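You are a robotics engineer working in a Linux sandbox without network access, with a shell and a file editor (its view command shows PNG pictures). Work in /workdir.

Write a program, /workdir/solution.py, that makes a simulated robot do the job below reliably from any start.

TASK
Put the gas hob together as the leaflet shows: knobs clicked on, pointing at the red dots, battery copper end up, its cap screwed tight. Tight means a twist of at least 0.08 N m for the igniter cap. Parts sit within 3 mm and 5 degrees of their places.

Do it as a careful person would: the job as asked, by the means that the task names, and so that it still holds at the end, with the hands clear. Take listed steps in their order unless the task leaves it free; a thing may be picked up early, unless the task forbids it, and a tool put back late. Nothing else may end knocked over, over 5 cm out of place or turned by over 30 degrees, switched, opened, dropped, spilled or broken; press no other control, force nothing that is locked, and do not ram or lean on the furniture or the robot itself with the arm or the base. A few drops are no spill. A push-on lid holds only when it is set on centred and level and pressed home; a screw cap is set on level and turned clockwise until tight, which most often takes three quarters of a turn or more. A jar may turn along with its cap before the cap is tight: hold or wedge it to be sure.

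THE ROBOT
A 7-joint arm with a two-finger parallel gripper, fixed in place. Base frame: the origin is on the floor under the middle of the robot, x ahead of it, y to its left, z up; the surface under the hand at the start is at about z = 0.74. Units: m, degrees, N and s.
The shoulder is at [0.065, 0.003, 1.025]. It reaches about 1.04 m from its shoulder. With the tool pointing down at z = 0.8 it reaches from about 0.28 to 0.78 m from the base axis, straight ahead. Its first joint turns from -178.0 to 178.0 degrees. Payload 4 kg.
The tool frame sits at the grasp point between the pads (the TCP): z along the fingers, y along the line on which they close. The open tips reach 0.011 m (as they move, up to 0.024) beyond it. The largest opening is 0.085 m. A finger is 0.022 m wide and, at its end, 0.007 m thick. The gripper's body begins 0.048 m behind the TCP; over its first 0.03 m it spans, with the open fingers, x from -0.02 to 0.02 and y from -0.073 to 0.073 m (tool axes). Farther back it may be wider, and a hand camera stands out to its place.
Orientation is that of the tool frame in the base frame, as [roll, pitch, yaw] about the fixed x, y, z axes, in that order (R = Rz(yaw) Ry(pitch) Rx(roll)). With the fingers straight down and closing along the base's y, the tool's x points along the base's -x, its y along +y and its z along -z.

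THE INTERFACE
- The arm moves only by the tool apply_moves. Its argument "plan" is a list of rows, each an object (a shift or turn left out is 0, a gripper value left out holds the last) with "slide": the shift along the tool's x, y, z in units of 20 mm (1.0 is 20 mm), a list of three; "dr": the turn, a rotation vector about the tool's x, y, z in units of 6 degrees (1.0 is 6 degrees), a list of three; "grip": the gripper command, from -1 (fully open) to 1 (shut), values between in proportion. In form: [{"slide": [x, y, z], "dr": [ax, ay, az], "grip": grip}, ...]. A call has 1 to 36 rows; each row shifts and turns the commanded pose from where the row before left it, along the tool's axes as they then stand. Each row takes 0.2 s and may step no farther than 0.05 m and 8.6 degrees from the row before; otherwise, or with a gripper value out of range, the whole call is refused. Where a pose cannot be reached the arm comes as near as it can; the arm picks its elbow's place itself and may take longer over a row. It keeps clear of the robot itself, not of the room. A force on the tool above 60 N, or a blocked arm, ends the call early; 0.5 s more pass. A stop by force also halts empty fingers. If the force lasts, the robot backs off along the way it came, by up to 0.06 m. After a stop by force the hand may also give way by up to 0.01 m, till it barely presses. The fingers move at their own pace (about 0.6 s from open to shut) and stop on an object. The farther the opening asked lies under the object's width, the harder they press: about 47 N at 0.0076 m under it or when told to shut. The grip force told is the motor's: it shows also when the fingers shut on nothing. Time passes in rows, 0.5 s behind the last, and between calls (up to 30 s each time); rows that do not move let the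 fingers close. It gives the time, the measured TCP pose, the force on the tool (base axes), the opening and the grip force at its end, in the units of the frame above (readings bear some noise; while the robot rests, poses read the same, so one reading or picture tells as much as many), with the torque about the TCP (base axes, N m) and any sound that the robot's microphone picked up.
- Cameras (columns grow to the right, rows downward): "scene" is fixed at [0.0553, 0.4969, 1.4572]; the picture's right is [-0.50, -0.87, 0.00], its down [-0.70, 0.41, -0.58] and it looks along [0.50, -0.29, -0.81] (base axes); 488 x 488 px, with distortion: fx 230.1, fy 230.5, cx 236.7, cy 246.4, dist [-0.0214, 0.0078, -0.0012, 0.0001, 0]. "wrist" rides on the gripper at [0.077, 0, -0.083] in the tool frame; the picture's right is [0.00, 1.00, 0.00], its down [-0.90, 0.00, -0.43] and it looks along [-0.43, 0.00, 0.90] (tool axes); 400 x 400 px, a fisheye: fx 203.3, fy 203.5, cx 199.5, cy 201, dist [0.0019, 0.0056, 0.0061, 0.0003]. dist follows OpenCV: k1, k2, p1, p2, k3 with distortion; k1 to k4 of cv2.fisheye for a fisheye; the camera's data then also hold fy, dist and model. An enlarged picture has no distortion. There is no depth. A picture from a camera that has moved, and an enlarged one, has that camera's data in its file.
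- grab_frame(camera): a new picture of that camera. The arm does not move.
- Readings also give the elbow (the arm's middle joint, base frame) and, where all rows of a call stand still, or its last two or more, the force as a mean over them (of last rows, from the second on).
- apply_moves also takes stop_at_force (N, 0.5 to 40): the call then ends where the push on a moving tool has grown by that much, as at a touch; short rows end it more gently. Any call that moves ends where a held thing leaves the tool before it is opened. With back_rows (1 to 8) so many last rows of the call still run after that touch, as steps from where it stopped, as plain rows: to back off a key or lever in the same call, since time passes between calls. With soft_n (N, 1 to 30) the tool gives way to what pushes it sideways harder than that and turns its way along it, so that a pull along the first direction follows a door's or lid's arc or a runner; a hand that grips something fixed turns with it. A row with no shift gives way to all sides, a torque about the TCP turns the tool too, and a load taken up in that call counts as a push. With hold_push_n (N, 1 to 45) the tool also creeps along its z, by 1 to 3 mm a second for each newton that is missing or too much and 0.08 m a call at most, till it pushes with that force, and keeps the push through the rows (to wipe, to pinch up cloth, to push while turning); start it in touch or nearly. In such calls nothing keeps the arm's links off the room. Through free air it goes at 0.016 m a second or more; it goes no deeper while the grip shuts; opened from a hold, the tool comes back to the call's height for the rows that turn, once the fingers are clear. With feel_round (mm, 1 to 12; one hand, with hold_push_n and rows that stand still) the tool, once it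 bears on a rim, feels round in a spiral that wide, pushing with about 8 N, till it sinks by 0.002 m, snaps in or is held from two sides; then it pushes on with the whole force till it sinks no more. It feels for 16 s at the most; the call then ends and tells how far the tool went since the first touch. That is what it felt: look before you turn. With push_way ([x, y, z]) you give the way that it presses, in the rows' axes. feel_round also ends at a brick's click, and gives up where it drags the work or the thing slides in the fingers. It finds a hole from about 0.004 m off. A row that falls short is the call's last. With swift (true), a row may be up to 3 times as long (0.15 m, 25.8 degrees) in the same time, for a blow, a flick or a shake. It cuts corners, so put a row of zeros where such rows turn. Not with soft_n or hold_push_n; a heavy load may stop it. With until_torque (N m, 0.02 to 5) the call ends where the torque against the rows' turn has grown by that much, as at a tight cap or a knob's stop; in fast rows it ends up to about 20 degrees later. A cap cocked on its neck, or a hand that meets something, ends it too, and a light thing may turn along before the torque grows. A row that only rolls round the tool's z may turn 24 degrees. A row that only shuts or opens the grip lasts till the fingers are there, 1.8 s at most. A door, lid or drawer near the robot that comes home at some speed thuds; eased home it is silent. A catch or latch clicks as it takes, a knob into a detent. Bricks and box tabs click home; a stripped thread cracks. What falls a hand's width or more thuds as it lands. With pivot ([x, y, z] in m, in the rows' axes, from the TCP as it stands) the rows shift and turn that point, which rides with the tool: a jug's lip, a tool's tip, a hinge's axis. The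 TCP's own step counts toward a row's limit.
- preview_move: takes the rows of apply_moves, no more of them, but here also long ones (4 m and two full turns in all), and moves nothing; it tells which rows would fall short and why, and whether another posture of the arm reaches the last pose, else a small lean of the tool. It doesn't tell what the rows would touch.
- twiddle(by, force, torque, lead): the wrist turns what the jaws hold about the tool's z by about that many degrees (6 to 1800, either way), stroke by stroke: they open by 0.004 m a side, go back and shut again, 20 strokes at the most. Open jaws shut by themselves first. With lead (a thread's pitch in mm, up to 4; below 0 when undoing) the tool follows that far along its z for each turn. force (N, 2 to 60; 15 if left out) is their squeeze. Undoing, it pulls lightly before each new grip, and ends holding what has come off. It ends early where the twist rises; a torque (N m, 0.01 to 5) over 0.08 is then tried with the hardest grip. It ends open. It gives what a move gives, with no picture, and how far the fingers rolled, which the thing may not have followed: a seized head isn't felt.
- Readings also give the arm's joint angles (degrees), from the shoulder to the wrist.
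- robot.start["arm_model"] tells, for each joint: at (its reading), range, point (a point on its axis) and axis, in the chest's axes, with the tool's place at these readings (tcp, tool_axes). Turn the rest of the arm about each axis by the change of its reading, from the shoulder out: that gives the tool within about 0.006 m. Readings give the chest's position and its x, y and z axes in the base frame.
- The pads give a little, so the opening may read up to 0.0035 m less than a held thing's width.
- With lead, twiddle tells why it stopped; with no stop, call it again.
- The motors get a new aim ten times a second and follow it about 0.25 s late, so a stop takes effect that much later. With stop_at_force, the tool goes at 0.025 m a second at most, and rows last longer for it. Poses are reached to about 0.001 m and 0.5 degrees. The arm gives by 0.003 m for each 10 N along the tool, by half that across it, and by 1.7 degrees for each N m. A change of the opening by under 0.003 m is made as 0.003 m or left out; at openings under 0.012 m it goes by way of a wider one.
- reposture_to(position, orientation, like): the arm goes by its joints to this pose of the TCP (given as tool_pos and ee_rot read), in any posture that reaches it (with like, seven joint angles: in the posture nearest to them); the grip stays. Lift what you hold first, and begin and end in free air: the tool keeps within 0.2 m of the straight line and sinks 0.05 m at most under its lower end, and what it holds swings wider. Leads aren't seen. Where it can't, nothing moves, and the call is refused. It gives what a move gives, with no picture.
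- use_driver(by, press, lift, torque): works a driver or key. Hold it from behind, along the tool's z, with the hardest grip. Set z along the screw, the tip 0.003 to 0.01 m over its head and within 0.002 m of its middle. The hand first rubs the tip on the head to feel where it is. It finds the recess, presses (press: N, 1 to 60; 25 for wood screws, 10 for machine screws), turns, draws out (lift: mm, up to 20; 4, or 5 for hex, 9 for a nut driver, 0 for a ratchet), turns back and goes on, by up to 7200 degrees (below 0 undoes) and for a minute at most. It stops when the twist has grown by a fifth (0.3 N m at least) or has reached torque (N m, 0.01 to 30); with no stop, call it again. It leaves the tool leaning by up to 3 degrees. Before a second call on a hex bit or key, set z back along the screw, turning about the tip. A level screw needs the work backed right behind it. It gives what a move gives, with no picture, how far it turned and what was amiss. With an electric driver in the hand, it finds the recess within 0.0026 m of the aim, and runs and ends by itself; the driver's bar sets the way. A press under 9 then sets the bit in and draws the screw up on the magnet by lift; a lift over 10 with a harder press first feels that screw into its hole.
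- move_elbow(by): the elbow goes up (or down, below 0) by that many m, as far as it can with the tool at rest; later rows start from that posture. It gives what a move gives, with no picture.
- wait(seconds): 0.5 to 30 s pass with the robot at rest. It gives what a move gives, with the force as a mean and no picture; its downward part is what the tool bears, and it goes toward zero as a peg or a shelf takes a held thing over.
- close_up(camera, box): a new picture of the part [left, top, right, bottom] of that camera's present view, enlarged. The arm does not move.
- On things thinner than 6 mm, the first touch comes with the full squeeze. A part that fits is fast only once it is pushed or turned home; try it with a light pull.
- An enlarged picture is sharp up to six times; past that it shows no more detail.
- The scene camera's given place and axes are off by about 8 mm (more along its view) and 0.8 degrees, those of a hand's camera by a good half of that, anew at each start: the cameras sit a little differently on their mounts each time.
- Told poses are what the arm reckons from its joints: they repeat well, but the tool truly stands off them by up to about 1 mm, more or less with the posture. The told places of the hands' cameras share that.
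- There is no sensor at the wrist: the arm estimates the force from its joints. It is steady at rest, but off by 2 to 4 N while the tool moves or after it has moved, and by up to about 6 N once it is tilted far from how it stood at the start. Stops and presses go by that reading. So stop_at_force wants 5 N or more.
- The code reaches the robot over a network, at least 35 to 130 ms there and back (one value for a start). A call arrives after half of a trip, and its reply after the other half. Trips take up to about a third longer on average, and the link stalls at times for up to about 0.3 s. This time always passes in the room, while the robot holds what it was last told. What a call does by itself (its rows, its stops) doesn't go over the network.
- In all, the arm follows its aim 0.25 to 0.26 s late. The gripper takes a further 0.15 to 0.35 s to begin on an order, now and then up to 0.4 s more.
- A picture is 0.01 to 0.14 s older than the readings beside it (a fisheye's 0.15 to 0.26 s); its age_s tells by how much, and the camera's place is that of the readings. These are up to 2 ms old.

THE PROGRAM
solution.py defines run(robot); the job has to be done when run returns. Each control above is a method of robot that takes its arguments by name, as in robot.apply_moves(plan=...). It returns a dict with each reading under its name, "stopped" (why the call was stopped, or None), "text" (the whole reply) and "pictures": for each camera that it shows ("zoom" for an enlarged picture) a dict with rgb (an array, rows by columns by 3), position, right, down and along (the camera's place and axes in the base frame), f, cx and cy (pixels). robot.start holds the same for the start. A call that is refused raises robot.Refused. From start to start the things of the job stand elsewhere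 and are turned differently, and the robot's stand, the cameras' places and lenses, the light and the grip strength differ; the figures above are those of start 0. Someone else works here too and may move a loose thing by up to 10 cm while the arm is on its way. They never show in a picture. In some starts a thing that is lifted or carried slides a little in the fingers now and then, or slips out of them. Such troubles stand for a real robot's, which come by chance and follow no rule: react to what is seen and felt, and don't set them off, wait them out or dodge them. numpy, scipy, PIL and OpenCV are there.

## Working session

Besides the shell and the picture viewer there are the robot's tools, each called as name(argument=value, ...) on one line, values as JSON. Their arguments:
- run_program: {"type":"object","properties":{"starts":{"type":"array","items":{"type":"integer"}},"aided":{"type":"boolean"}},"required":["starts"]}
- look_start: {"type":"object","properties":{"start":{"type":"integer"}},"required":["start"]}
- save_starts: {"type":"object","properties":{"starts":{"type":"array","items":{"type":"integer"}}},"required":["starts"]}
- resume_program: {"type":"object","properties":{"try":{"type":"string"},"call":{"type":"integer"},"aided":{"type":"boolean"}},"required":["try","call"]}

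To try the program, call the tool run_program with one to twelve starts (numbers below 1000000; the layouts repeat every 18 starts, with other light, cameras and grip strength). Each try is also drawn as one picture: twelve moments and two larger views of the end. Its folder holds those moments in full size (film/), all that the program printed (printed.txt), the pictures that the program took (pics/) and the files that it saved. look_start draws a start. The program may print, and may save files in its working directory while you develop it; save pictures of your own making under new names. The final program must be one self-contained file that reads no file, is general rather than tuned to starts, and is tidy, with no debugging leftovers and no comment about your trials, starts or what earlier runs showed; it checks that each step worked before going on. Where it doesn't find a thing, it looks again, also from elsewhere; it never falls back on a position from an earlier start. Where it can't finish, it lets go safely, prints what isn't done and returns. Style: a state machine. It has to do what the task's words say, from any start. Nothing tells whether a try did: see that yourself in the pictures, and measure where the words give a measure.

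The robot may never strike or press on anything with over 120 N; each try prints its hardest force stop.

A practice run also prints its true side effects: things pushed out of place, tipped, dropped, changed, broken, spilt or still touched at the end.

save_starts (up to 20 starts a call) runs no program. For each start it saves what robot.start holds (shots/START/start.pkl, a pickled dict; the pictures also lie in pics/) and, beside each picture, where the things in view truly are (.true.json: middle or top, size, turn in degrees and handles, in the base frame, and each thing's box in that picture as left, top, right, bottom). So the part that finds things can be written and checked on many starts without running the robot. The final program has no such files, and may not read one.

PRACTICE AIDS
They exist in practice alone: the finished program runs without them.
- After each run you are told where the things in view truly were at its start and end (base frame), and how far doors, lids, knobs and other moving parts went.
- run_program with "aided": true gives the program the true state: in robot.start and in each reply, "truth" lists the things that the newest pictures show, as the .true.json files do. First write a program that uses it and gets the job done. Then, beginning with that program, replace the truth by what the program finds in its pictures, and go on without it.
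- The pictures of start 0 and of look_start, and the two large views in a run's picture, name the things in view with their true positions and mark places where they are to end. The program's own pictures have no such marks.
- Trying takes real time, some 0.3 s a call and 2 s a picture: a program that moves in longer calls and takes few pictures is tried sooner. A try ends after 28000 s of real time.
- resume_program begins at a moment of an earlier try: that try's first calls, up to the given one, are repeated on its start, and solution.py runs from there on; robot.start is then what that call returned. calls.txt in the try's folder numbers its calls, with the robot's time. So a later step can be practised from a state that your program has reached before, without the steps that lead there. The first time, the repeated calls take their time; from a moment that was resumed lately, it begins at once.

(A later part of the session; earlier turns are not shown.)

```bash
cd /workdir; cat build.sh; wc -l src/*; ls tmp | head -100
```

```text
#!/bin/sh
# usage: build.sh [final]
cd /workdir
if [ "$1" = final ]; then cat src/[a-z]_*.py > solution.py; else cat src/[a-z]_*.py src/dev_log.py src/dev_trace.py $1 > solution.py; fi
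python -c "import ast;ast.parse(open('solution.py').read())" && wc -l solution.py
   93 src/a_head.py
  192 src/b_shapes.py
  154 src/c_arm.py
  245 src/d_vision.py
   29 src/dev_log.py
   38 src/dev_trace.py
  221 src/e_parts.py
   94 src/f_plan.py
   96 src/g_scene.py
  323 src/h_job.py
 1485 total
ba0.py
ba1.py
ba2.py
ba3.py
ba4.py
core.py
d0.npy
det0.py
det1.pkl
det1.py
det2.py
det3.py
det4.py
det5.py
det6.py
e1.py
ed.py
exp1.py
exp2.py
exp3.py
fa0.py
fa1.py
fa2.py
fa3.py
fa4.py
fa5.py
fa6.py
gr0.py
gr1.py
hobpics.pkl
ig1.py
ig2.py
ig3.py
kin.py
lib0.py
lib1.py
m.png
m2.png
mont.py
off.py
ov.py
pics.py
plan0.py
plan1.py
plan2.py
q1.py
q2.py
q3.py
r1.py
sheet.py
sheet_scene0.png
sheet_scene1.png
sheet_scene2.png
sheet_wrist0.png
sheet_wrist1.png
sheet_wrist2.png
sub.py
summ.py
t1.py
t2.py
tumble.py
vis0.py
w0.py
w1.py
```

```bash
cd /workdir; cat src/a_head.py src/b_shapes.py
```

```text
"""Puts the gas hob together in the leaflet's order: crowns, caps, battery, igniter cap, knobs,
grates, trivet.

Every thing is modelled as a few prisms. The one model serves to find the thing in a picture, to
measure it on the table, in the fingers and in its place, and to keep the hand clear of it.
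Lengths are in metres (the shapes in millimetres), angles in degrees, poses are 4 x 4 matrices.
"""
from collections import Counter, namedtuple
from copy import copy
from dataclasses import dataclass, replace
from enum import Enum, auto
from functools import cached_property, lru_cache
from itertools import product

import cv2
import numpy as np
from scipy import ndimage
from scipy.spatial.transform import Rotation

MM = 0.001
TABLE_Z = 0.740
PLATE_Z = 0.810


# ---------------------------------------------------------------- poses

def about(axis, degrees):
    """The rotation matrix for a turn about "x", "y" or "z"."""
    c, s = np.cos(np.radians(degrees)), np.sin(np.radians(degrees))
    return np.array({"x": [[1, 0, 0], [0, c, -s], [0, s, c]],
                     "y": [[c, 0, s], [0, 1, 0], [-s, 0, c]],
                     "z": [[c, -s, 0], [s, c, 0], [0, 0, 1]]}[axis])


def pose(position=(0, 0, 0), rotation=np.eye(3)):
    matrix = np.eye(4)
    matrix[:3, :3], matrix[:3, 3] = rotation, position
    return matrix


def upright(x, y, z, yaw=0.0):
    return pose((x, y, z), about("z", yaw))


def inverse(frame):
    return pose(-frame[:3, 3] @ frame[:3, :3], frame[:3, :3].T)


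def transform(frame, points):
    return np.asarray(points) @ frame[:3, :3].T + frame[:3, 3]


def nudged(frame, change):
    """The pose shifted by change[:3] and turned by the vector change[3:] (radians), base axes."""
    turn = Rotation.from_rotvec(change[3:]).as_matrix()
    return pose(frame[:3, 3] + change[:3], turn @ frame[:3, :3])


def raised(frame, height):
    return pose((0, 0, height)) @ frame


def at_height(frame, z):
    return raised(frame, z - frame[2, 3])


def yaw_of(frame):
    return np.degrees(np.arctan2(frame[1, 0], frame[0, 0]))


def tilt_of(frame):
    return np.degrees(np.arccos(np.clip(frame[2, 2], -1, 1)))


def wrap(degrees, period=360):
    return (degrees + period / 2) % period - period / 2


def apart(a, b):
    """The level distance between two poses."""
    return np.linalg.norm(a[:2, 3] - b[:2, 3])


def turn_between(a, b):
    """The rotation vector (degrees, in a's axes) that turns pose a into pose b."""
    return Rotation.from_matrix(a[:3, :3].T @ b[:3, :3]).as_rotvec(degrees=True)


def between(a, b, share):
    turn = Rotation.from_rotvec(turn_between(a, b) * share, degrees=True).as_matrix()
    return pose(a[:3, 3] + (b[:3, 3] - a[:3, 3]) * share, a[:3, :3] @ turn)


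# ---------------------------------------------------------------- shapes

RING = np.array([about("z", angle)[0] for angle in range(0, 360, 20)])


def disc(radius, z0, z1, x=0, y=0, bore=None):
    """An upright cylinder, or a ring if it has a bore (millimetres)."""
    return (x, y, (z0 + z1) / 2, 0, 0, (z1 - z0) / 2, radius, radius - bore if bore else 1e6, 0)


def circle(radius, z, x=0, y=0):
    return disc(radius, z, z, x, y)


def block(x0, x1, y0, y1, z0, z1, yaw=0):
    """A box (millimetres), turned by yaw about the body's z."""
    x, y, _ = about("z", yaw) @ [(x0 + x1) / 2, (y0 + y1) / 2, 0]
    return (x, y, (z0 + z1) / 2, abs(x1 - x0) / 2, abs(y1 - y0) / 2, (z1 - z0) / 2, 0, 1e6, yaw)


class Body:
    """A rigid shape made of discs and blocks, with points along its level edges."""

    def __init__(self, prisms, marks=None, spacing=2.0, plain=False, sides=None):
        """The marks, where given, are the prisms whose edges show in pictures. Of a plain body only
        the outline shows. The sides are those of a disc so tall that they show as lines.
        """
        table = np.array(prisms, float)
        self.middle, self.half = table[:, 0:3] * MM, table[:, 3:6] * MM
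        self.radius, self.wall = table[:, 6] * MM, table[:, 7] * MM
        self.cos, self.sin = np.cos(np.radians(table[:, 8])), np.sin(np.radians(table[:, 8]))
        outlines = [self._outline(prism, spacing) for prism in marks or prisms]
        outlines += [self._sides(sides, spacing)] if sides else []
        self.edges, self.tangents, self.normals = (np.concatenate(part) for part in zip(*outlines))
        self.plain, self.frame = plain, None
        self.height = (self.middle[:, 2] + self.half[:, 2]).max()
        self.span = (np.hypot(*self.middle[:, :2].T) + np.hypot(*self.half[:, :2].T)
                     + self.radius).max()

    @staticmethod
    def _outline(prism, spacing):
        x, y, z, half_x, half_y, half_z, radius, wall, yaw = prism
        points, tangents = [], []
        for r in [r for r in (radius, radius - wall) if r > 0]:
            count = max(16, int(2 * np.pi * r / spacing))
            for angle in np.arange(count) * 2 * np.pi / count:
                points.append((r * np.cos(angle), r * np.sin(angle), 0))
                tangents.append((-np.sin(angle), np.cos(angle), 0))
        if not radius:
            corners = np.array([(1, 1, 0), (-1, 1, 0), (-1, -1, 0), (1, -1, 0)]) * (half_x, half_y, 0)
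            for a, b in zip(corners, np.roll(corners, 1, axis=0)):
                length = np.linalg.norm(b - a)
                count = max(2, int(length / spacing))
                points += [a + (b - a) * (i + 0.5) / count for i in range(count)]
                tangents += [(b - a) / length] * count
        levels = sorted({z - half_z, z + half_z})
        points = [transform(upright(x, y, level, yaw), points) for level in levels]
        tangents = np.tile(tangents @ about("z", yaw).T, (len(levels), 1))
        return np.concatenate(points) * MM, tangents, np.zeros_like(tangents)

    @staticmethod
    def _sides(prism, spacing):
        z, half_z, radius = prism[2], prism[5], prism[6]
        levels = np.arange(z - half_z + spacing, z + half_z, spacing)
        points = np.array([point + (0, 0, level) for level in levels for point in radius * RING])
        return points * MM, np.tile((0, 0, 1.0), (len(points), 1)), np.tile(RING, (len(levels), 1))

    def resting(self, rotation, middle):
        """The pose in which the body, so turned, rests on z = 0 with a point of it over the origin."""
        x, y, _ = rotation @ middle
        return pose((-x, -y, -(self.edges @ rotation[2]).min()), rotation)

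    def laid(self, frame):
        """The same shape, lying in that pose."""
        body = copy(self)
        body.frame, body.edges = frame, transform(frame, self.edges)
        body.tangents, body.normals = self.tangents @ frame[:3, :3].T, self.normals @ frame[:3, :3].T
        body.height, body.span = body.edges[:, 2].max(), np.hypot(*body.edges[:, :2].T).max()
        return body

    def distance(self, points):
        """How far the points (in the body's frame) lie outside of it; below zero inside."""
        if self.frame is not None:
            points = transform(inverse(self.frame), points)
        offset = points[..., None, :] - self.middle
        dx = np.abs(offset[..., 0] * self.cos + offset[..., 1] * self.sin) - self.half[:, 0]
        dy = np.abs(offset[..., 1] * self.cos - offset[..., 0] * self.sin) - self.half[:, 1]
        side = (np.hypot(np.maximum(dx, 0), np.maximum(dy, 0))
                + np.minimum(np.maximum(dx, dy), 0) - self.radius)
        side = np.maximum(side, -side - self.wall)
        up = np.abs(offset[..., 2]) - self.half[:, 2]
        return (np.hypot(np.maximum(side, 0), np.maximum(up, 0))
                + np.minimum(np.maximum(side, up), 0)).min(axis=-1)


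Placed = namedtuple("Placed", "body pose")


def distance_to(things, points):
    """The distance of each point (base frame) to the nearest of the things."""
    nearest = np.full(points.shape[:-1], 1.0)
    for thing in things:
        local = transform(inverse(thing.pose), points)
        near = np.linalg.norm(local, axis=-1) < thing.body.span + thing.body.height + 0.04
        nearest[near] = np.minimum(nearest[near], thing.body.distance(local[near]))
    return nearest


# The hob's frame: the middle of its top plate, x to the back, y away from the knobs.
BURNERS = (("large", -73, 145), ("medium", 73, 145), ("medium", 73, -55), ("small", -73, -55))
CROWN_RADIUS = {"large": 30, "medium": 26, "small": 21}
SPINDLES = tuple((x, -205) for x in (61, 0, -61, -122))
TUBE = (122, -205)
GRATE_MIDDLES = ((0, 145), (0, -55))
FEET = tuple(product((-141, 141), (-91, 91)))


def hob_body():
    prisms, marks = [block(-160, 160, -250, 250, -70, 0), disc(10.4, 0, 12, *TUBE, bore=7.6)], []
    for size, x, y in BURNERS:
        r = CROWN_RADIUS[size]
        pin = (r + 7) / np.sqrt(2)
        prisms += [disc(r + 2, 0, 10, x, y, bore=r - 7.3), disc(2.5, 0, 19, x + pin, y - pin)]
        marks += [circle(r + 22, 0.3, x, y), circle(r + 2, 10, x, y)]
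    for x, y in SPINDLES:
        prisms += [disc(3, 0, 13, x, y), disc(12.1, 0, 1, x, y)]
        marks += [circle(12.1, 1, x, y), circle(2.85, 0.2, x, y - 26.1)]
    cups = [disc(7.5, 0, 5, x + dx, y + dy, bore=4.7) for (x, y), (dx, dy) in product(GRATE_MIDDLES, FEET)]
    return Body(prisms + cups, [*marks, *cups, disc(10.4, 0, 12, *TUBE)], 2.5)


def grate_body():
    bars = [block(-143.5, 143.5, y - 3, y + 3, 34, 42) for y in (-90.5, 90.5)]
    bars += [block(x - 3, x + 3, -88, 88, 34, 42) for x in (-140.5, 0, 140.5)]
    for side in (-1, 1):
        bars += [block(x - 3, x + 3, side * 23, side * 88, 34, 42) for x in (-73, 73)]
        bars += [block(side * a, side * b, -3, 3, 34, 42) for a, b in ((3, 50), (96, 138))]
    return Body(bars + [disc(3.5, 0, 34, x, y) for x, y in FEET], spacing=5.0, plain=True)


def trivet_body():
    plate = [disc(50, 7, 12, bore=43.9), disc(28, 7, 12, bore=16.8)]
    plate += [block(28, 44, -2.5, 2.5, 7, 12, yaw) for yaw in range(0, 360, 60)]
    return Body([*plate, disc(22, 0, 7, bore=16.8)], [*plate, circle(22, 0)], 2.5)


def crown_body(r):
    bore = r - 11.65
    return Body([disc(r, 12, 19, bore=r - 6.6), disc(r, 8, 12, bore=bore), disc(r - 8, 0, 8, bore=bore)],
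                [disc(r, 8.3, 19), circle(r - 5.6, 19), circle(r - 6.6, 18), disc(bore, 0, 12), circle(r - 8, 0)])


def cap_body(r):
    return Body([disc(r, 6, 12.7), disc(r - 1.6, 6, 14), disc(r - 9, 0, 6)],
                [disc(r, 7.3, 12.7), circle(r - 1.6, 14), circle(r - 9, 0)], 1.5)


def battery_body():
    return Body([disc(7, 0.3, 35.8), disc(7, 35.8, 48.4), circle(2.8, 50.2)],
                spacing=1.0, sides=disc(7, 1, 48))


def igniter_cap_body():
    return Body([disc(15, 0.5, 29.3), disc(8.1, 30, 33)], spacing=1.5, sides=disc(15, 1, 29))


def knob_body():
    return Body([disc(17, 0.2, 6.6), block(-15.7, 15.7, -6, 6, 7, 22.7), block(3, 15, -1.3, 1.3, 23, 23),
                 circle(4, 0)], spacing=1.0)


def tip_reach(opening):
    """How far the fingertips reach beyond the TCP: they swing on 57 mm links."""
    return np.sqrt(0.05715 ** 2 - (opening / 2 - 0.0064) ** 2) - 0.0333


@lru_cache(maxsize=None)
def hand_body(opening_mm):
    """The gripper with its cameras and the wrist, in the tool frame."""
    gap, tip = opening_mm / 2, tip_reach(opening_mm * MM) / MM
    prisms = [block(-37, 37, -50, 50, -140, -78), block(-55, -37, -20, 20, -120, -80),
              block(30, 90, -47, 47, -170, -135), disc(46, -350, -140)]
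    for side in (-1, 1):
        for half_x, inner, outer, back, front in (
                (11, gap, gap + 7, tip - 12, tip), (11, gap, gap + 11, tip - 24, tip - 12),
                (11, gap, gap + 16, tip - 38, tip - 24), (14, gap, gap + 26, tip - 46, tip - 38),
                (19, 0.7 * gap, gap + 29, -48, tip - 44), (20, 0.3 * gap, 55 + 0.43 * gap, -78, -48)):
            prisms.append(block(-half_x, half_x, side * inner, side * outer, back, front))
    return Body(prisms + [block(60, 90, -16, 16, -120, -86)], spacing=6.0)


HOB = hob_body()
```

```bash
cd /workdir; cat src/c_arm.py
```

```text
# ---------------------------------------------------------------- the arm

SHOULDER = np.array([0.06, 0.0, 1.025])
UPPER_ARM, FOREARM, WRIST_TO_TCP = 0.4208, 0.3143, 0.3095
WIDE_OPEN = 0.085


def attitude(heading, lean=0.0):
    """Fingers down, the camera toward the heading; a lean swings the fingertips that way too."""
    return about("z", heading) @ np.diag([1.0, -1.0, -1.0]) @ about("y", lean)


def heading_of(tool):
    return np.degrees(np.arctan2(tool[0, 1], -tool[1, 1]))


def lean_of(tool):
    return np.degrees(np.arctan2(tool[2, 0], -tool[2, 2]))


def bearing_of(point):
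    return np.degrees(np.arctan2(point[1] - SHOULDER[1], point[0] - SHOULDER[0]))


def joints_for(tool):
    """The joint angles for a tool pose with the elbow up, or None if it is out of reach."""
    wrist = tool[:3, 3] - WRIST_TO_TCP * tool[:3, 2] - SHOULDER
    bend = (wrist @ wrist - UPPER_ARM ** 2 - FOREARM ** 2) / (2 * UPPER_ARM * FOREARM)
    if abs(bend) > 1:
        return None
    elbow = np.arccos(bend)
    shoulder = (np.arctan2(np.hypot(*wrist[:2]), wrist[2])
                - np.arctan2(FOREARM * np.sin(elbow), UPPER_ARM + FOREARM * bend))
    swing, shoulder, elbow = np.degrees([np.arctan2(wrist[1], wrist[0]), shoulder, elbow])
    hand = (about("z", swing) @ about("y", shoulder + elbow)).T @ tool[:3, :3] @ about("z", 180)
    twist, nod, roll = np.degrees([np.arctan2(hand[1, 2], hand[0, 2]), np.arccos(hand[2, 2]),
                                   np.arctan2(hand[2, 1], -hand[2, 0])])
    return np.array([swing, shoulder, 0.0, elbow, -twist, nod, -roll])


def within_reach(tool):
    """Whether the arm takes this pose with room to spare in every joint."""
    angles = joints_for(tool)
    return (angles is not None and angles[1] > -5 and 22 < angles[3] < 141
            and abs(angles[4]) < 120 and 12 < angles[5] < 113 and abs(angles[6]) < 150)


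def straight(start, end, step=0.035):
    """The poses of a straight move, one for each row."""
    count = max(np.linalg.norm(end[:3, 3] - start[:3, 3]) / step,
                np.linalg.norm(turn_between(start, end)) / 8, 1)
    count = int(np.ceil(count))
    return [between(start, end, (row + 1) / count) for row in range(count)]


def round_the_shoulder(start, end):
    """The poses of a swing round the shoulder. It draws in early and reaches out late."""
    def polar(tool):
        bearing = bearing_of(tool[:3, 3])
        return np.array([bearing, wrap(heading_of(tool) - bearing), tool[2, 3], lean_of(tool),
                         np.linalg.norm(tool[:2, 3] - SHOULDER[:2])])

    a, b = polar(start), polar(end)
    poses = []
    for share in np.linspace(0, 1, 201)[1:-1]:
        outward = share ** 4 if b[4] > a[4] else 1 - (1 - share) ** 4
        bearing, heading, z, lean, radius = a + (b - a) * [share, share, share, outward, outward]
        x, y, _ = SHOULDER + about("z", bearing) @ [radius, 0, 0]
        poses.append(pose((x, y, z), attitude(bearing + heading, lean)))
    kept = [start]
    for tool, following in zip(poses, poses[1:] + [end]):
        if len(straight(kept[-1], following)) > 1:
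            kept.append(tool)
    return kept[1:] + [end]


class Arm:
    """The robot's controls in terms of poses, with its newest readings.

    Rows count from the commanded pose, which isn't told; "aim" keeps track of it.
    """

    def __init__(self, robot):
        self.robot = robot
        self.asked_opening = WIDE_OPEN
        self.heard = ""
        self._note(robot.start)

    def _note(self, reply, aim=None):
        turn = Rotation.from_euler("xyz", reply["ee_rot"], degrees=True)
        self.pose = pose(reply["tool_pos"], turn.as_matrix())
        self.opening = reply["gripper_width"]
        self.joints = np.array(reply["joint angles"])
        self.stopped = reply["stopped"] or ""
        self.heard += f" {reply.get('heard', '')}"
        self.aim = between(aim, self.pose, 0.3) if aim is not None and self.is_at(aim, 3 * MM) else self.pose

    def is_at(self, tool, tolerance):
        return (np.linalg.norm((tool - self.pose)[:3, 3]) < tolerance
                and np.linalg.norm(turn_between(tool, self.pose)) < tolerance / MM)

    def follow(self, waypoints, step=0.035, rest=2, **options):
        """Goes straight from pose to pose. Tells whether it got through without a stop."""
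        path = [self.aim]
        for waypoint in waypoints:
            if not np.allclose(waypoint, path[-1]):
                path += straight(path[-1], waypoint, step)
        path += [path[-1]] * rest
        rows = [{"slide": ((b - a)[:3, 3] @ a[:3, :3] / 0.02).tolist(),
                 "dr": (turn_between(a, b) / 6).tolist(),
                 "grip": 1 - 2 * self.asked_opening / WIDE_OPEN} for a, b in zip(path, path[1:])]
        for first in range(0, len(rows), 36):
            end = path[min(first + 36, len(rows))]
            self._note(self.robot.apply_moves(plan=rows[first:first + 36], **options), end)
            if self.stopped or not self.is_at(end, 10 * MM):
                return False
        return True

    def travel(self, goal, height=PLATE_Z + 0.1):
        """Rises to the height, swings over and comes down on the goal."""
        def straightened(tool):
            plumb = pose(tool[:3, 3], attitude(heading_of(tool)))
            return plumb if abs(lean_of(tool)) > 25 and within_reach(plumb) else tool

        start, end = (at_height(tool, max(tool[2, 3], height)) for tool in (self.aim, goal))
        swing = round_the_shoulder(straightened(start), straightened(end))
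        return self.follow([start, straightened(start), *swing, end, goal])

    def rise(self, height):
        return self.follow([raised(self.aim, height)], step=0.015)

    def lower(self, goal):
        """Lines up over the goal and comes down gently. Tells whether it got there untouched."""
        return self.follow([at_height(goal, self.aim[2, 3]), goal], 4 * MM, 0, stop_at_force=6)

    def press(self, force, **options):
        """Pushes straight down."""
        self.follow([], rest=12, hold_push_n=force, push_way=(-self.aim[2, :3]).tolist(), **options)

    def set_opening(self, opening):
        self.asked_opening = float(np.clip(opening, 0, WIDE_OPEN))
        self.follow([], rest=3)

    def twiddle(self, **options):
        self._note(self.robot.twiddle(**options))
        self.asked_opening = self.opening

    def reposture(self, tool):
        """Goes to the pose by the joints, with the elbow up."""
        angles = Rotation.from_matrix(tool[:3, :3]).as_euler("xyz", degrees=True)
        self._note(self.robot.reposture_to(position=tool[:3, 3].tolist(), orientation=angles.tolist(),
                                           like=joints_for(tool).tolist()), tool)
```

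```bash
cd /workdir; cat src/d_vision.py
```

```text
# ---------------------------------------------------------------- seeing

FAINTEST_EDGE = 0.02
Fit = namedtuple("Fit", "pose support shown mount_change")


def edge_field(rgb):
    """For each pixel the squared colour slope as a complex number, so that its sign drops out.

    Changes of tint count more than changes of brightness, which shadows also make.
    """
    smooth, level = cv2.GaussianBlur(rgb, (0, 0), 1), cv2.GaussianBlur(rgb, (0, 0), 5) + 20
    slope = (cv2.Sobel(smooth, -1, 1, 0) + 1j * cv2.Sobel(smooth, -1, 0, 1)) / (8 * level)
    grey = slope.mean(axis=2)
    return grey ** 2 + 9 * ((slope - grey[..., None]) ** 2).mean(axis=2)


def sample(image, pixels):
    """The image's values at a 2-d array of pixels, each given as column + 1j * row."""
    if np.iscomplexobj(image):
        return sample(image.real, pixels) + 1j * sample(image.imag, pixels)
    return cv2.remap(np.ascontiguousarray(image, np.float32), pixels.real.astype(np.float32),
                     pixels.imag.astype(np.float32), cv2.INTER_CUBIC, None, cv2.BORDER_REPLICATE)


class View:
    """An enlarged picture of the hand's camera, and where camera and hand were."""

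    def __init__(self, picture, camera, hand):
        self.rgb = np.asarray(picture["rgb"], np.float32)
        self.focal, self.centre = picture["f"], complex(picture["cx"], picture["cy"])
        self.camera, self.hand = camera, hand
        self.field = edge_field(self.rgb)

    @cached_property
    def soft_field(self):
        """The edges, all made equally strong and then blurred, for a coarse search."""
        even = self.field / (abs(self.field) + 4 * FAINTEST_EDGE ** 2)
        return cv2.GaussianBlur(even.real, (0, 0), 3) + 1j * cv2.GaussianBlur(even.imag, (0, 0), 3)

    def project(self, points, mount_change=np.eye(4)):
        local = transform(inverse(self.camera @ mount_change), points)
        depth = np.maximum(local[..., 2], MM)
        return self.centre + self.focal * (local[..., 0] + 1j * local[..., 1]) / depth

    def contains(self, pixels):
        rows, columns = self.field.shape
        return (abs(pixels.real - columns / 2) < columns / 2 - 4) & (abs(pixels.imag - rows / 2) < rows / 2 - 4)

    def pixel_size(self, point):
        return max(transform(inverse(self.camera), point)[2], 0.05) / self.focal

    def sees(self, points, things, margin):
        """Whether the way from each point to the camera stays clear of the things."""
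        toward = self.camera[:3, 3] - points
        lengths = np.linalg.norm(toward, axis=1, keepdims=True)
        shares = np.minimum(np.r_[0.8, 1.6, 2.5:30:2, 30:130:4] * MM, lengths - 0.03) / lengths
        return distance_to(things, points[:, None] + toward[:, None] * shares[..., None]).min(axis=1) > margin

    def edges_of(self, thing, others=()):
        """The numbers of the thing's edge points that show, and their share of all that could."""
        body = thing.body
        sight = body.edges - transform(inverse(thing.pose), self.camera[:3, 3])
        sight /= np.linalg.norm(sight, axis=1, keepdims=True)
        slant = np.linalg.norm(np.cross(sight, body.tangents), axis=1)
        grazed = abs((sight * body.normals).sum(axis=1)) < slant * np.sin(np.pi / len(RING))
        sharp = np.flatnonzero((slant > 0.3) & grazed)
        points = transform(thing.pose, body.edges)
        framed = sharp[self.contains(self.project(points[sharp]))]
        chosen = framed[::len(framed) // 500 + 1]
        if body.plain:
            chosen = chosen[body.distance(body.edges[chosen] + 2 * MM * sight[chosen]) > -0.1 * MM]
        facing = chosen[self.sees(points[chosen], [thing], -0.15 * MM)]
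        shown = facing[self.sees(points[facing], [self.hand, *others], 0.7 * MM)]
        return shown, len(framed) / len(sharp) * len(shown) / max(len(facing), 1)

    def outline(self, thing, chosen, mount_change=np.eye(4)):
        """The pixels of the chosen edge points, and the edges' unit normals there."""
        points, tangents = thing.body.edges[chosen], thing.body.tangents[chosen]
        pixels = self.project(transform(thing.pose, points), mount_change)
        along = self.project(transform(thing.pose, points + tangents * 0.1 * MM), mount_change) - pixels
        return pixels, 1j * along / np.maximum(abs(along), 1e-9)

    def nearest_edges(self, pixels, normals, reach):
        """How far along each normal (pixels) a like-directed edge lies; nan where none does."""
        offsets = np.linspace(-reach, reach, 2 * int(2 * reach) + 1)
        field = sample(self.field, pixels[:, None] + normals[:, None] * offsets)
        strength = np.sqrt(np.maximum((field * normals[:, None].conj() ** 2).real, 0))
        left, middle, right = strength[:, :-2], strength[:, 1:-1], strength[:, 2:]
        peaks = (middle >= left) & (middle > right) & (middle > FAINTEST_EDGE)
        best = np.argmax(peaks * np.sqrt(middle) * (1 - 0.6 * abs(offsets[1:-1]) / reach), axis=1)
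        left, middle, right, found = (a[np.arange(len(best)), best] for a in (left, middle, right, peaks))
        between_samples = (right - left) / np.maximum(4 * middle - 2 * left - 2 * right, 1e-9)
        return np.where(found, offsets[best + 1] + between_samples * (offsets[1] - offsets[0]), np.nan)

    def colours_at(self, points):
        pixels = self.project(points)
        return sample(self.rgb, pixels.reshape(len(pixels), -1)).reshape(*pixels.shape, 3)


def freedom(shift=0.0, lift=0.0, tilt=0.0, yaw=0.0):
    """How far a pose may be off, as six spreads (given in millimetres and degrees)."""
    return np.r_[np.array([shift, shift, lift]) * MM, np.radians([tilt, tilt, yaw])]


def align(views, thing, spread, others=(), reach=3 * MM, mount_spread=np.zeros(6), axes=np.eye(3)):
    """Moves a thing's model (and, if it is free, the camera's mount) onto the pictures' edges.

    The spread counts along the axes. The support is the share of the shown edge points that have
    an edge at their place in the end.
    """
    spreads = np.r_[spread, mount_spread]
    free = np.eye(12)[spreads > 0]
    state = np.zeros(len(free))
    chosen, shown = zip(*(view.edges_of(thing, others) for view in views))
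    pairs = [(view, points) for view, points in zip(views, chosen) if len(points) > 10]
    if not pairs:
        return Fit(thing.pose, 0.0, 0.0, np.eye(4))
    sizes = [view.pixel_size(transform(thing.pose, thing.body.edges[points]).mean(axis=0))
             for view, points in pairs]
    noise = np.concatenate([np.full(len(points), max(0.25 * MM / size, 0.5))
                            for (_, points), size in zip(pairs, sizes)])

    def poses(state):
        change = state @ free * spreads
        return nudged(thing.pose, np.r_[axes @ change[:3], axes @ change[3:6]]), nudged(np.eye(4), change[6:])

    def outlines(state):
        moved, mount_change = poses(state)
        return [view.outline(Placed(thing.body, moved), points, mount_change) for view, points in pairs]

    def gaps(outlines, reach):
        return np.concatenate([view.nearest_edges(*outline, max(reach / size, 2.0)) for (view, _),
                               outline, size in zip(pairs, outlines, sizes)]) / noise

    for reach in np.geomspace(reach, 0.7 * MM, 6):
        now = outlines(state)
        wanted = gaps(now, reach)
        found = np.isfinite(wanted)
        pixels, normals = np.concatenate(now, axis=1)
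        moves = [np.concatenate(outlines(state + step), axis=1)[0] - pixels for step in 0.01 * np.eye(len(free))]
        slopes = ((np.array(moves) * normals.conj()).real / (0.01 * noise)).T[found]
        step = np.zeros(len(free))
        for softness in (reach / (0.7 * MM) * 2.0 ** -np.arange(3)).clip(min=1.0).repeat(2):
            weights = 20 * len(pairs) / len(noise) / (1 + ((wanted[found] - slopes @ step) / softness) ** 2)
            step = np.linalg.solve(slopes.T * weights @ slopes + np.eye(len(free)),
                                   slopes.T * weights @ wanted[found] - state)
        state += step
    moved, mount_change = poses(state)
    return Fit(moved, np.mean(abs(gaps(outlines(state), 0.7 * MM)) < 2), max(shown), mount_change)


def candidates(view, body, face, period, window, half_width, least_score):
    """Upright poses round the window's pose at which the edges of the body's face stand out.

    The face is the height of a level face; its edges repeat after the period (0: it is round).
    """
    top = window[:3, 3] + (0, 0, face)
    pitch = max(view.pixel_size(top), body.span / 70, half_width / (150 if period else 280), 0.5 * MM)
    steps = np.arange(-half_width, half_width, pitch)
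    grid = top + np.stack([*np.meshgrid(steps, steps), np.zeros((len(steps),) * 2)], axis=-1)
    pixels = view.project(grid)
    framed = view.contains(pixels).astype(np.float32)
    fineness = pitch / view.pixel_size(top)
    field = edge_field(sample(cv2.GaussianBlur(view.rgb, (0, 0), 0.4 * fineness), pixels).clip(0))
    field *= framed / (abs(field) + 4 * FAINTEST_EDGE ** 2)

    on_face = abs(body.edges[:, 2] - face) < 1.8 * MM
    points, tangents = (array[on_face, :2] @ (1, 1j) for array in (body.edges, body.tangents))
    radius = int(abs(points).max() / pitch) + 2
    yaws = np.arange(0, period, np.degrees(2 / radius)) if period else [0.0]
    best, best_yaw = np.zeros(framed.shape), np.zeros(framed.shape)
    for yaw in yaws:
        turn = np.exp(1j * np.radians(yaw))
        cells = tuple(np.rint(part + radius).astype(int) for part in
                      ((points * turn / pitch).imag, (points * turn / pitch).real))
        stencil = np.zeros((2 * radius + 1,) * 2, np.complex64)
        np.add.at(stencil, cells, -(tangents * turn) ** 2)
        real, imaginary, seen = (cv2.filter2D(a, -1, b, borderType=cv2.BORDER_CONSTANT) for a, b in (
            (field.real, stencil.real), (field.imag, stencil.imag), (framed, abs(stencil))))
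        score = (real + imaginary) / np.maximum(seen, 0.7 * abs(stencil).sum())
        best_yaw[score > best] = yaw
        best = np.maximum(best, score)
    peaks = np.argwhere((best == ndimage.maximum_filter(best, 5)) & (best > least_score))
    peaks = sorted(map(tuple, peaks), key=lambda cell: -best[cell])
    return [upright(*grid[cell][:2], window[2, 3], best_yaw[cell]) for cell in peaks[:40]]


def best_shift(views, thing, shifts):
    """The shift that lays the thing's outline best on the pictures' edges, as (score, pose)."""
    middle, scores = thing.pose[:3, 3], np.zeros(len(shifts))
    for view in views:
        chosen, _ = view.edges_of(thing)
        if len(chosen):
            pixels, normals = view.outline(thing, chosen[::len(chosen) // 80 + 1])
            moves = view.project(middle + shifts) - view.project(middle)
            scores += (sample(view.soft_field, pixels + moves[:, None]) * normals.conj() ** 2).real.mean(axis=1)
    return scores.max(), pose(shifts[scores.argmax()]) @ thing.pose


def patches(view, window, half_width, ground, known):
    """The middle and area of each patch round the window's pose that is not ground, nor a known thing."""
    pitch = 2 * MM
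    steps = np.arange(-half_width, half_width, pitch)
    grid = window[:3, 3] + np.stack([*np.meshgrid(steps, steps), np.zeros((len(steps),) * 2)], axis=-1)
    on_ground = view.contains(view.project(grid)) & (distance_to([ground], grid) < MM)
    if not on_ground.any():
        return []
    colours = view.colours_at(grid) + 10
    brightness = colours.sum(axis=-1)
    tints = colours / brightness[..., None]
    odd = on_ground & ((np.linalg.norm(tints - np.median(tints[on_ground], axis=0), axis=-1) > 0.06)
                       | (brightness < 0.35 * np.median(brightness[on_ground])))
    odd[odd] = view.sees(grid[odd] + (0, 0, 2 * MM), [view.hand, *known], 2 * MM)
    odd = ndimage.binary_opening(ndimage.binary_fill_holes(ndimage.binary_closing(odd)), np.ones((4, 4)))
    labels, count = ndimage.label(odd)
    cells = [grid[labels == label + 1] for label in range(count)]
    return [(points.mean(axis=0), len(points) * pitch ** 2) for points in cells]


class Eye:
    """The hand's camera."""

    def __init__(self, robot, arm):
        self.robot, self.arm = robot, arm
        self.lens = robot.start["pictures"]["wrist"]
        axes = np.column_stack([self.lens[axis] for axis in ("right", "down", "along")])
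        self.mount = inverse(arm.pose) @ pose(self.lens["position"], Rotation.from_matrix(axes).as_matrix())

    def look(self, *spots):
        """An enlarged picture that takes in the spots, each a point and a level radius round it."""
        camera = self.arm.pose @ self.mount
        local = transform(inverse(camera), np.concatenate([point + radius * RING for point, radius in spots]))
        aside = np.maximum(np.hypot(*local[:, :2].T), 1e-9)
        pixels = (self.lens["f"] * local[:, :2] * (np.arctan2(aside, local[:, 2]) / aside)[:, None]
                  + (self.lens["cx"], self.lens["cy"]))
        size = len(self.lens["rgb"])
        low, high = pixels.min(axis=0).clip(0, size), pixels.max(axis=0).clip(0, size)
        half = max((high - low).max() / 2, size / 12)
        middle = ((low + high) / 2).clip(half, size - half)
        reply = self.robot.close_up(camera="wrist", box=[int(v) for v in (*middle - half, *middle + half)])
        hand = Placed(hand_body(round(self.arm.opening / MM)), self.arm.pose)
        return View(reply["pictures"]["zoom"], camera, hand)
```

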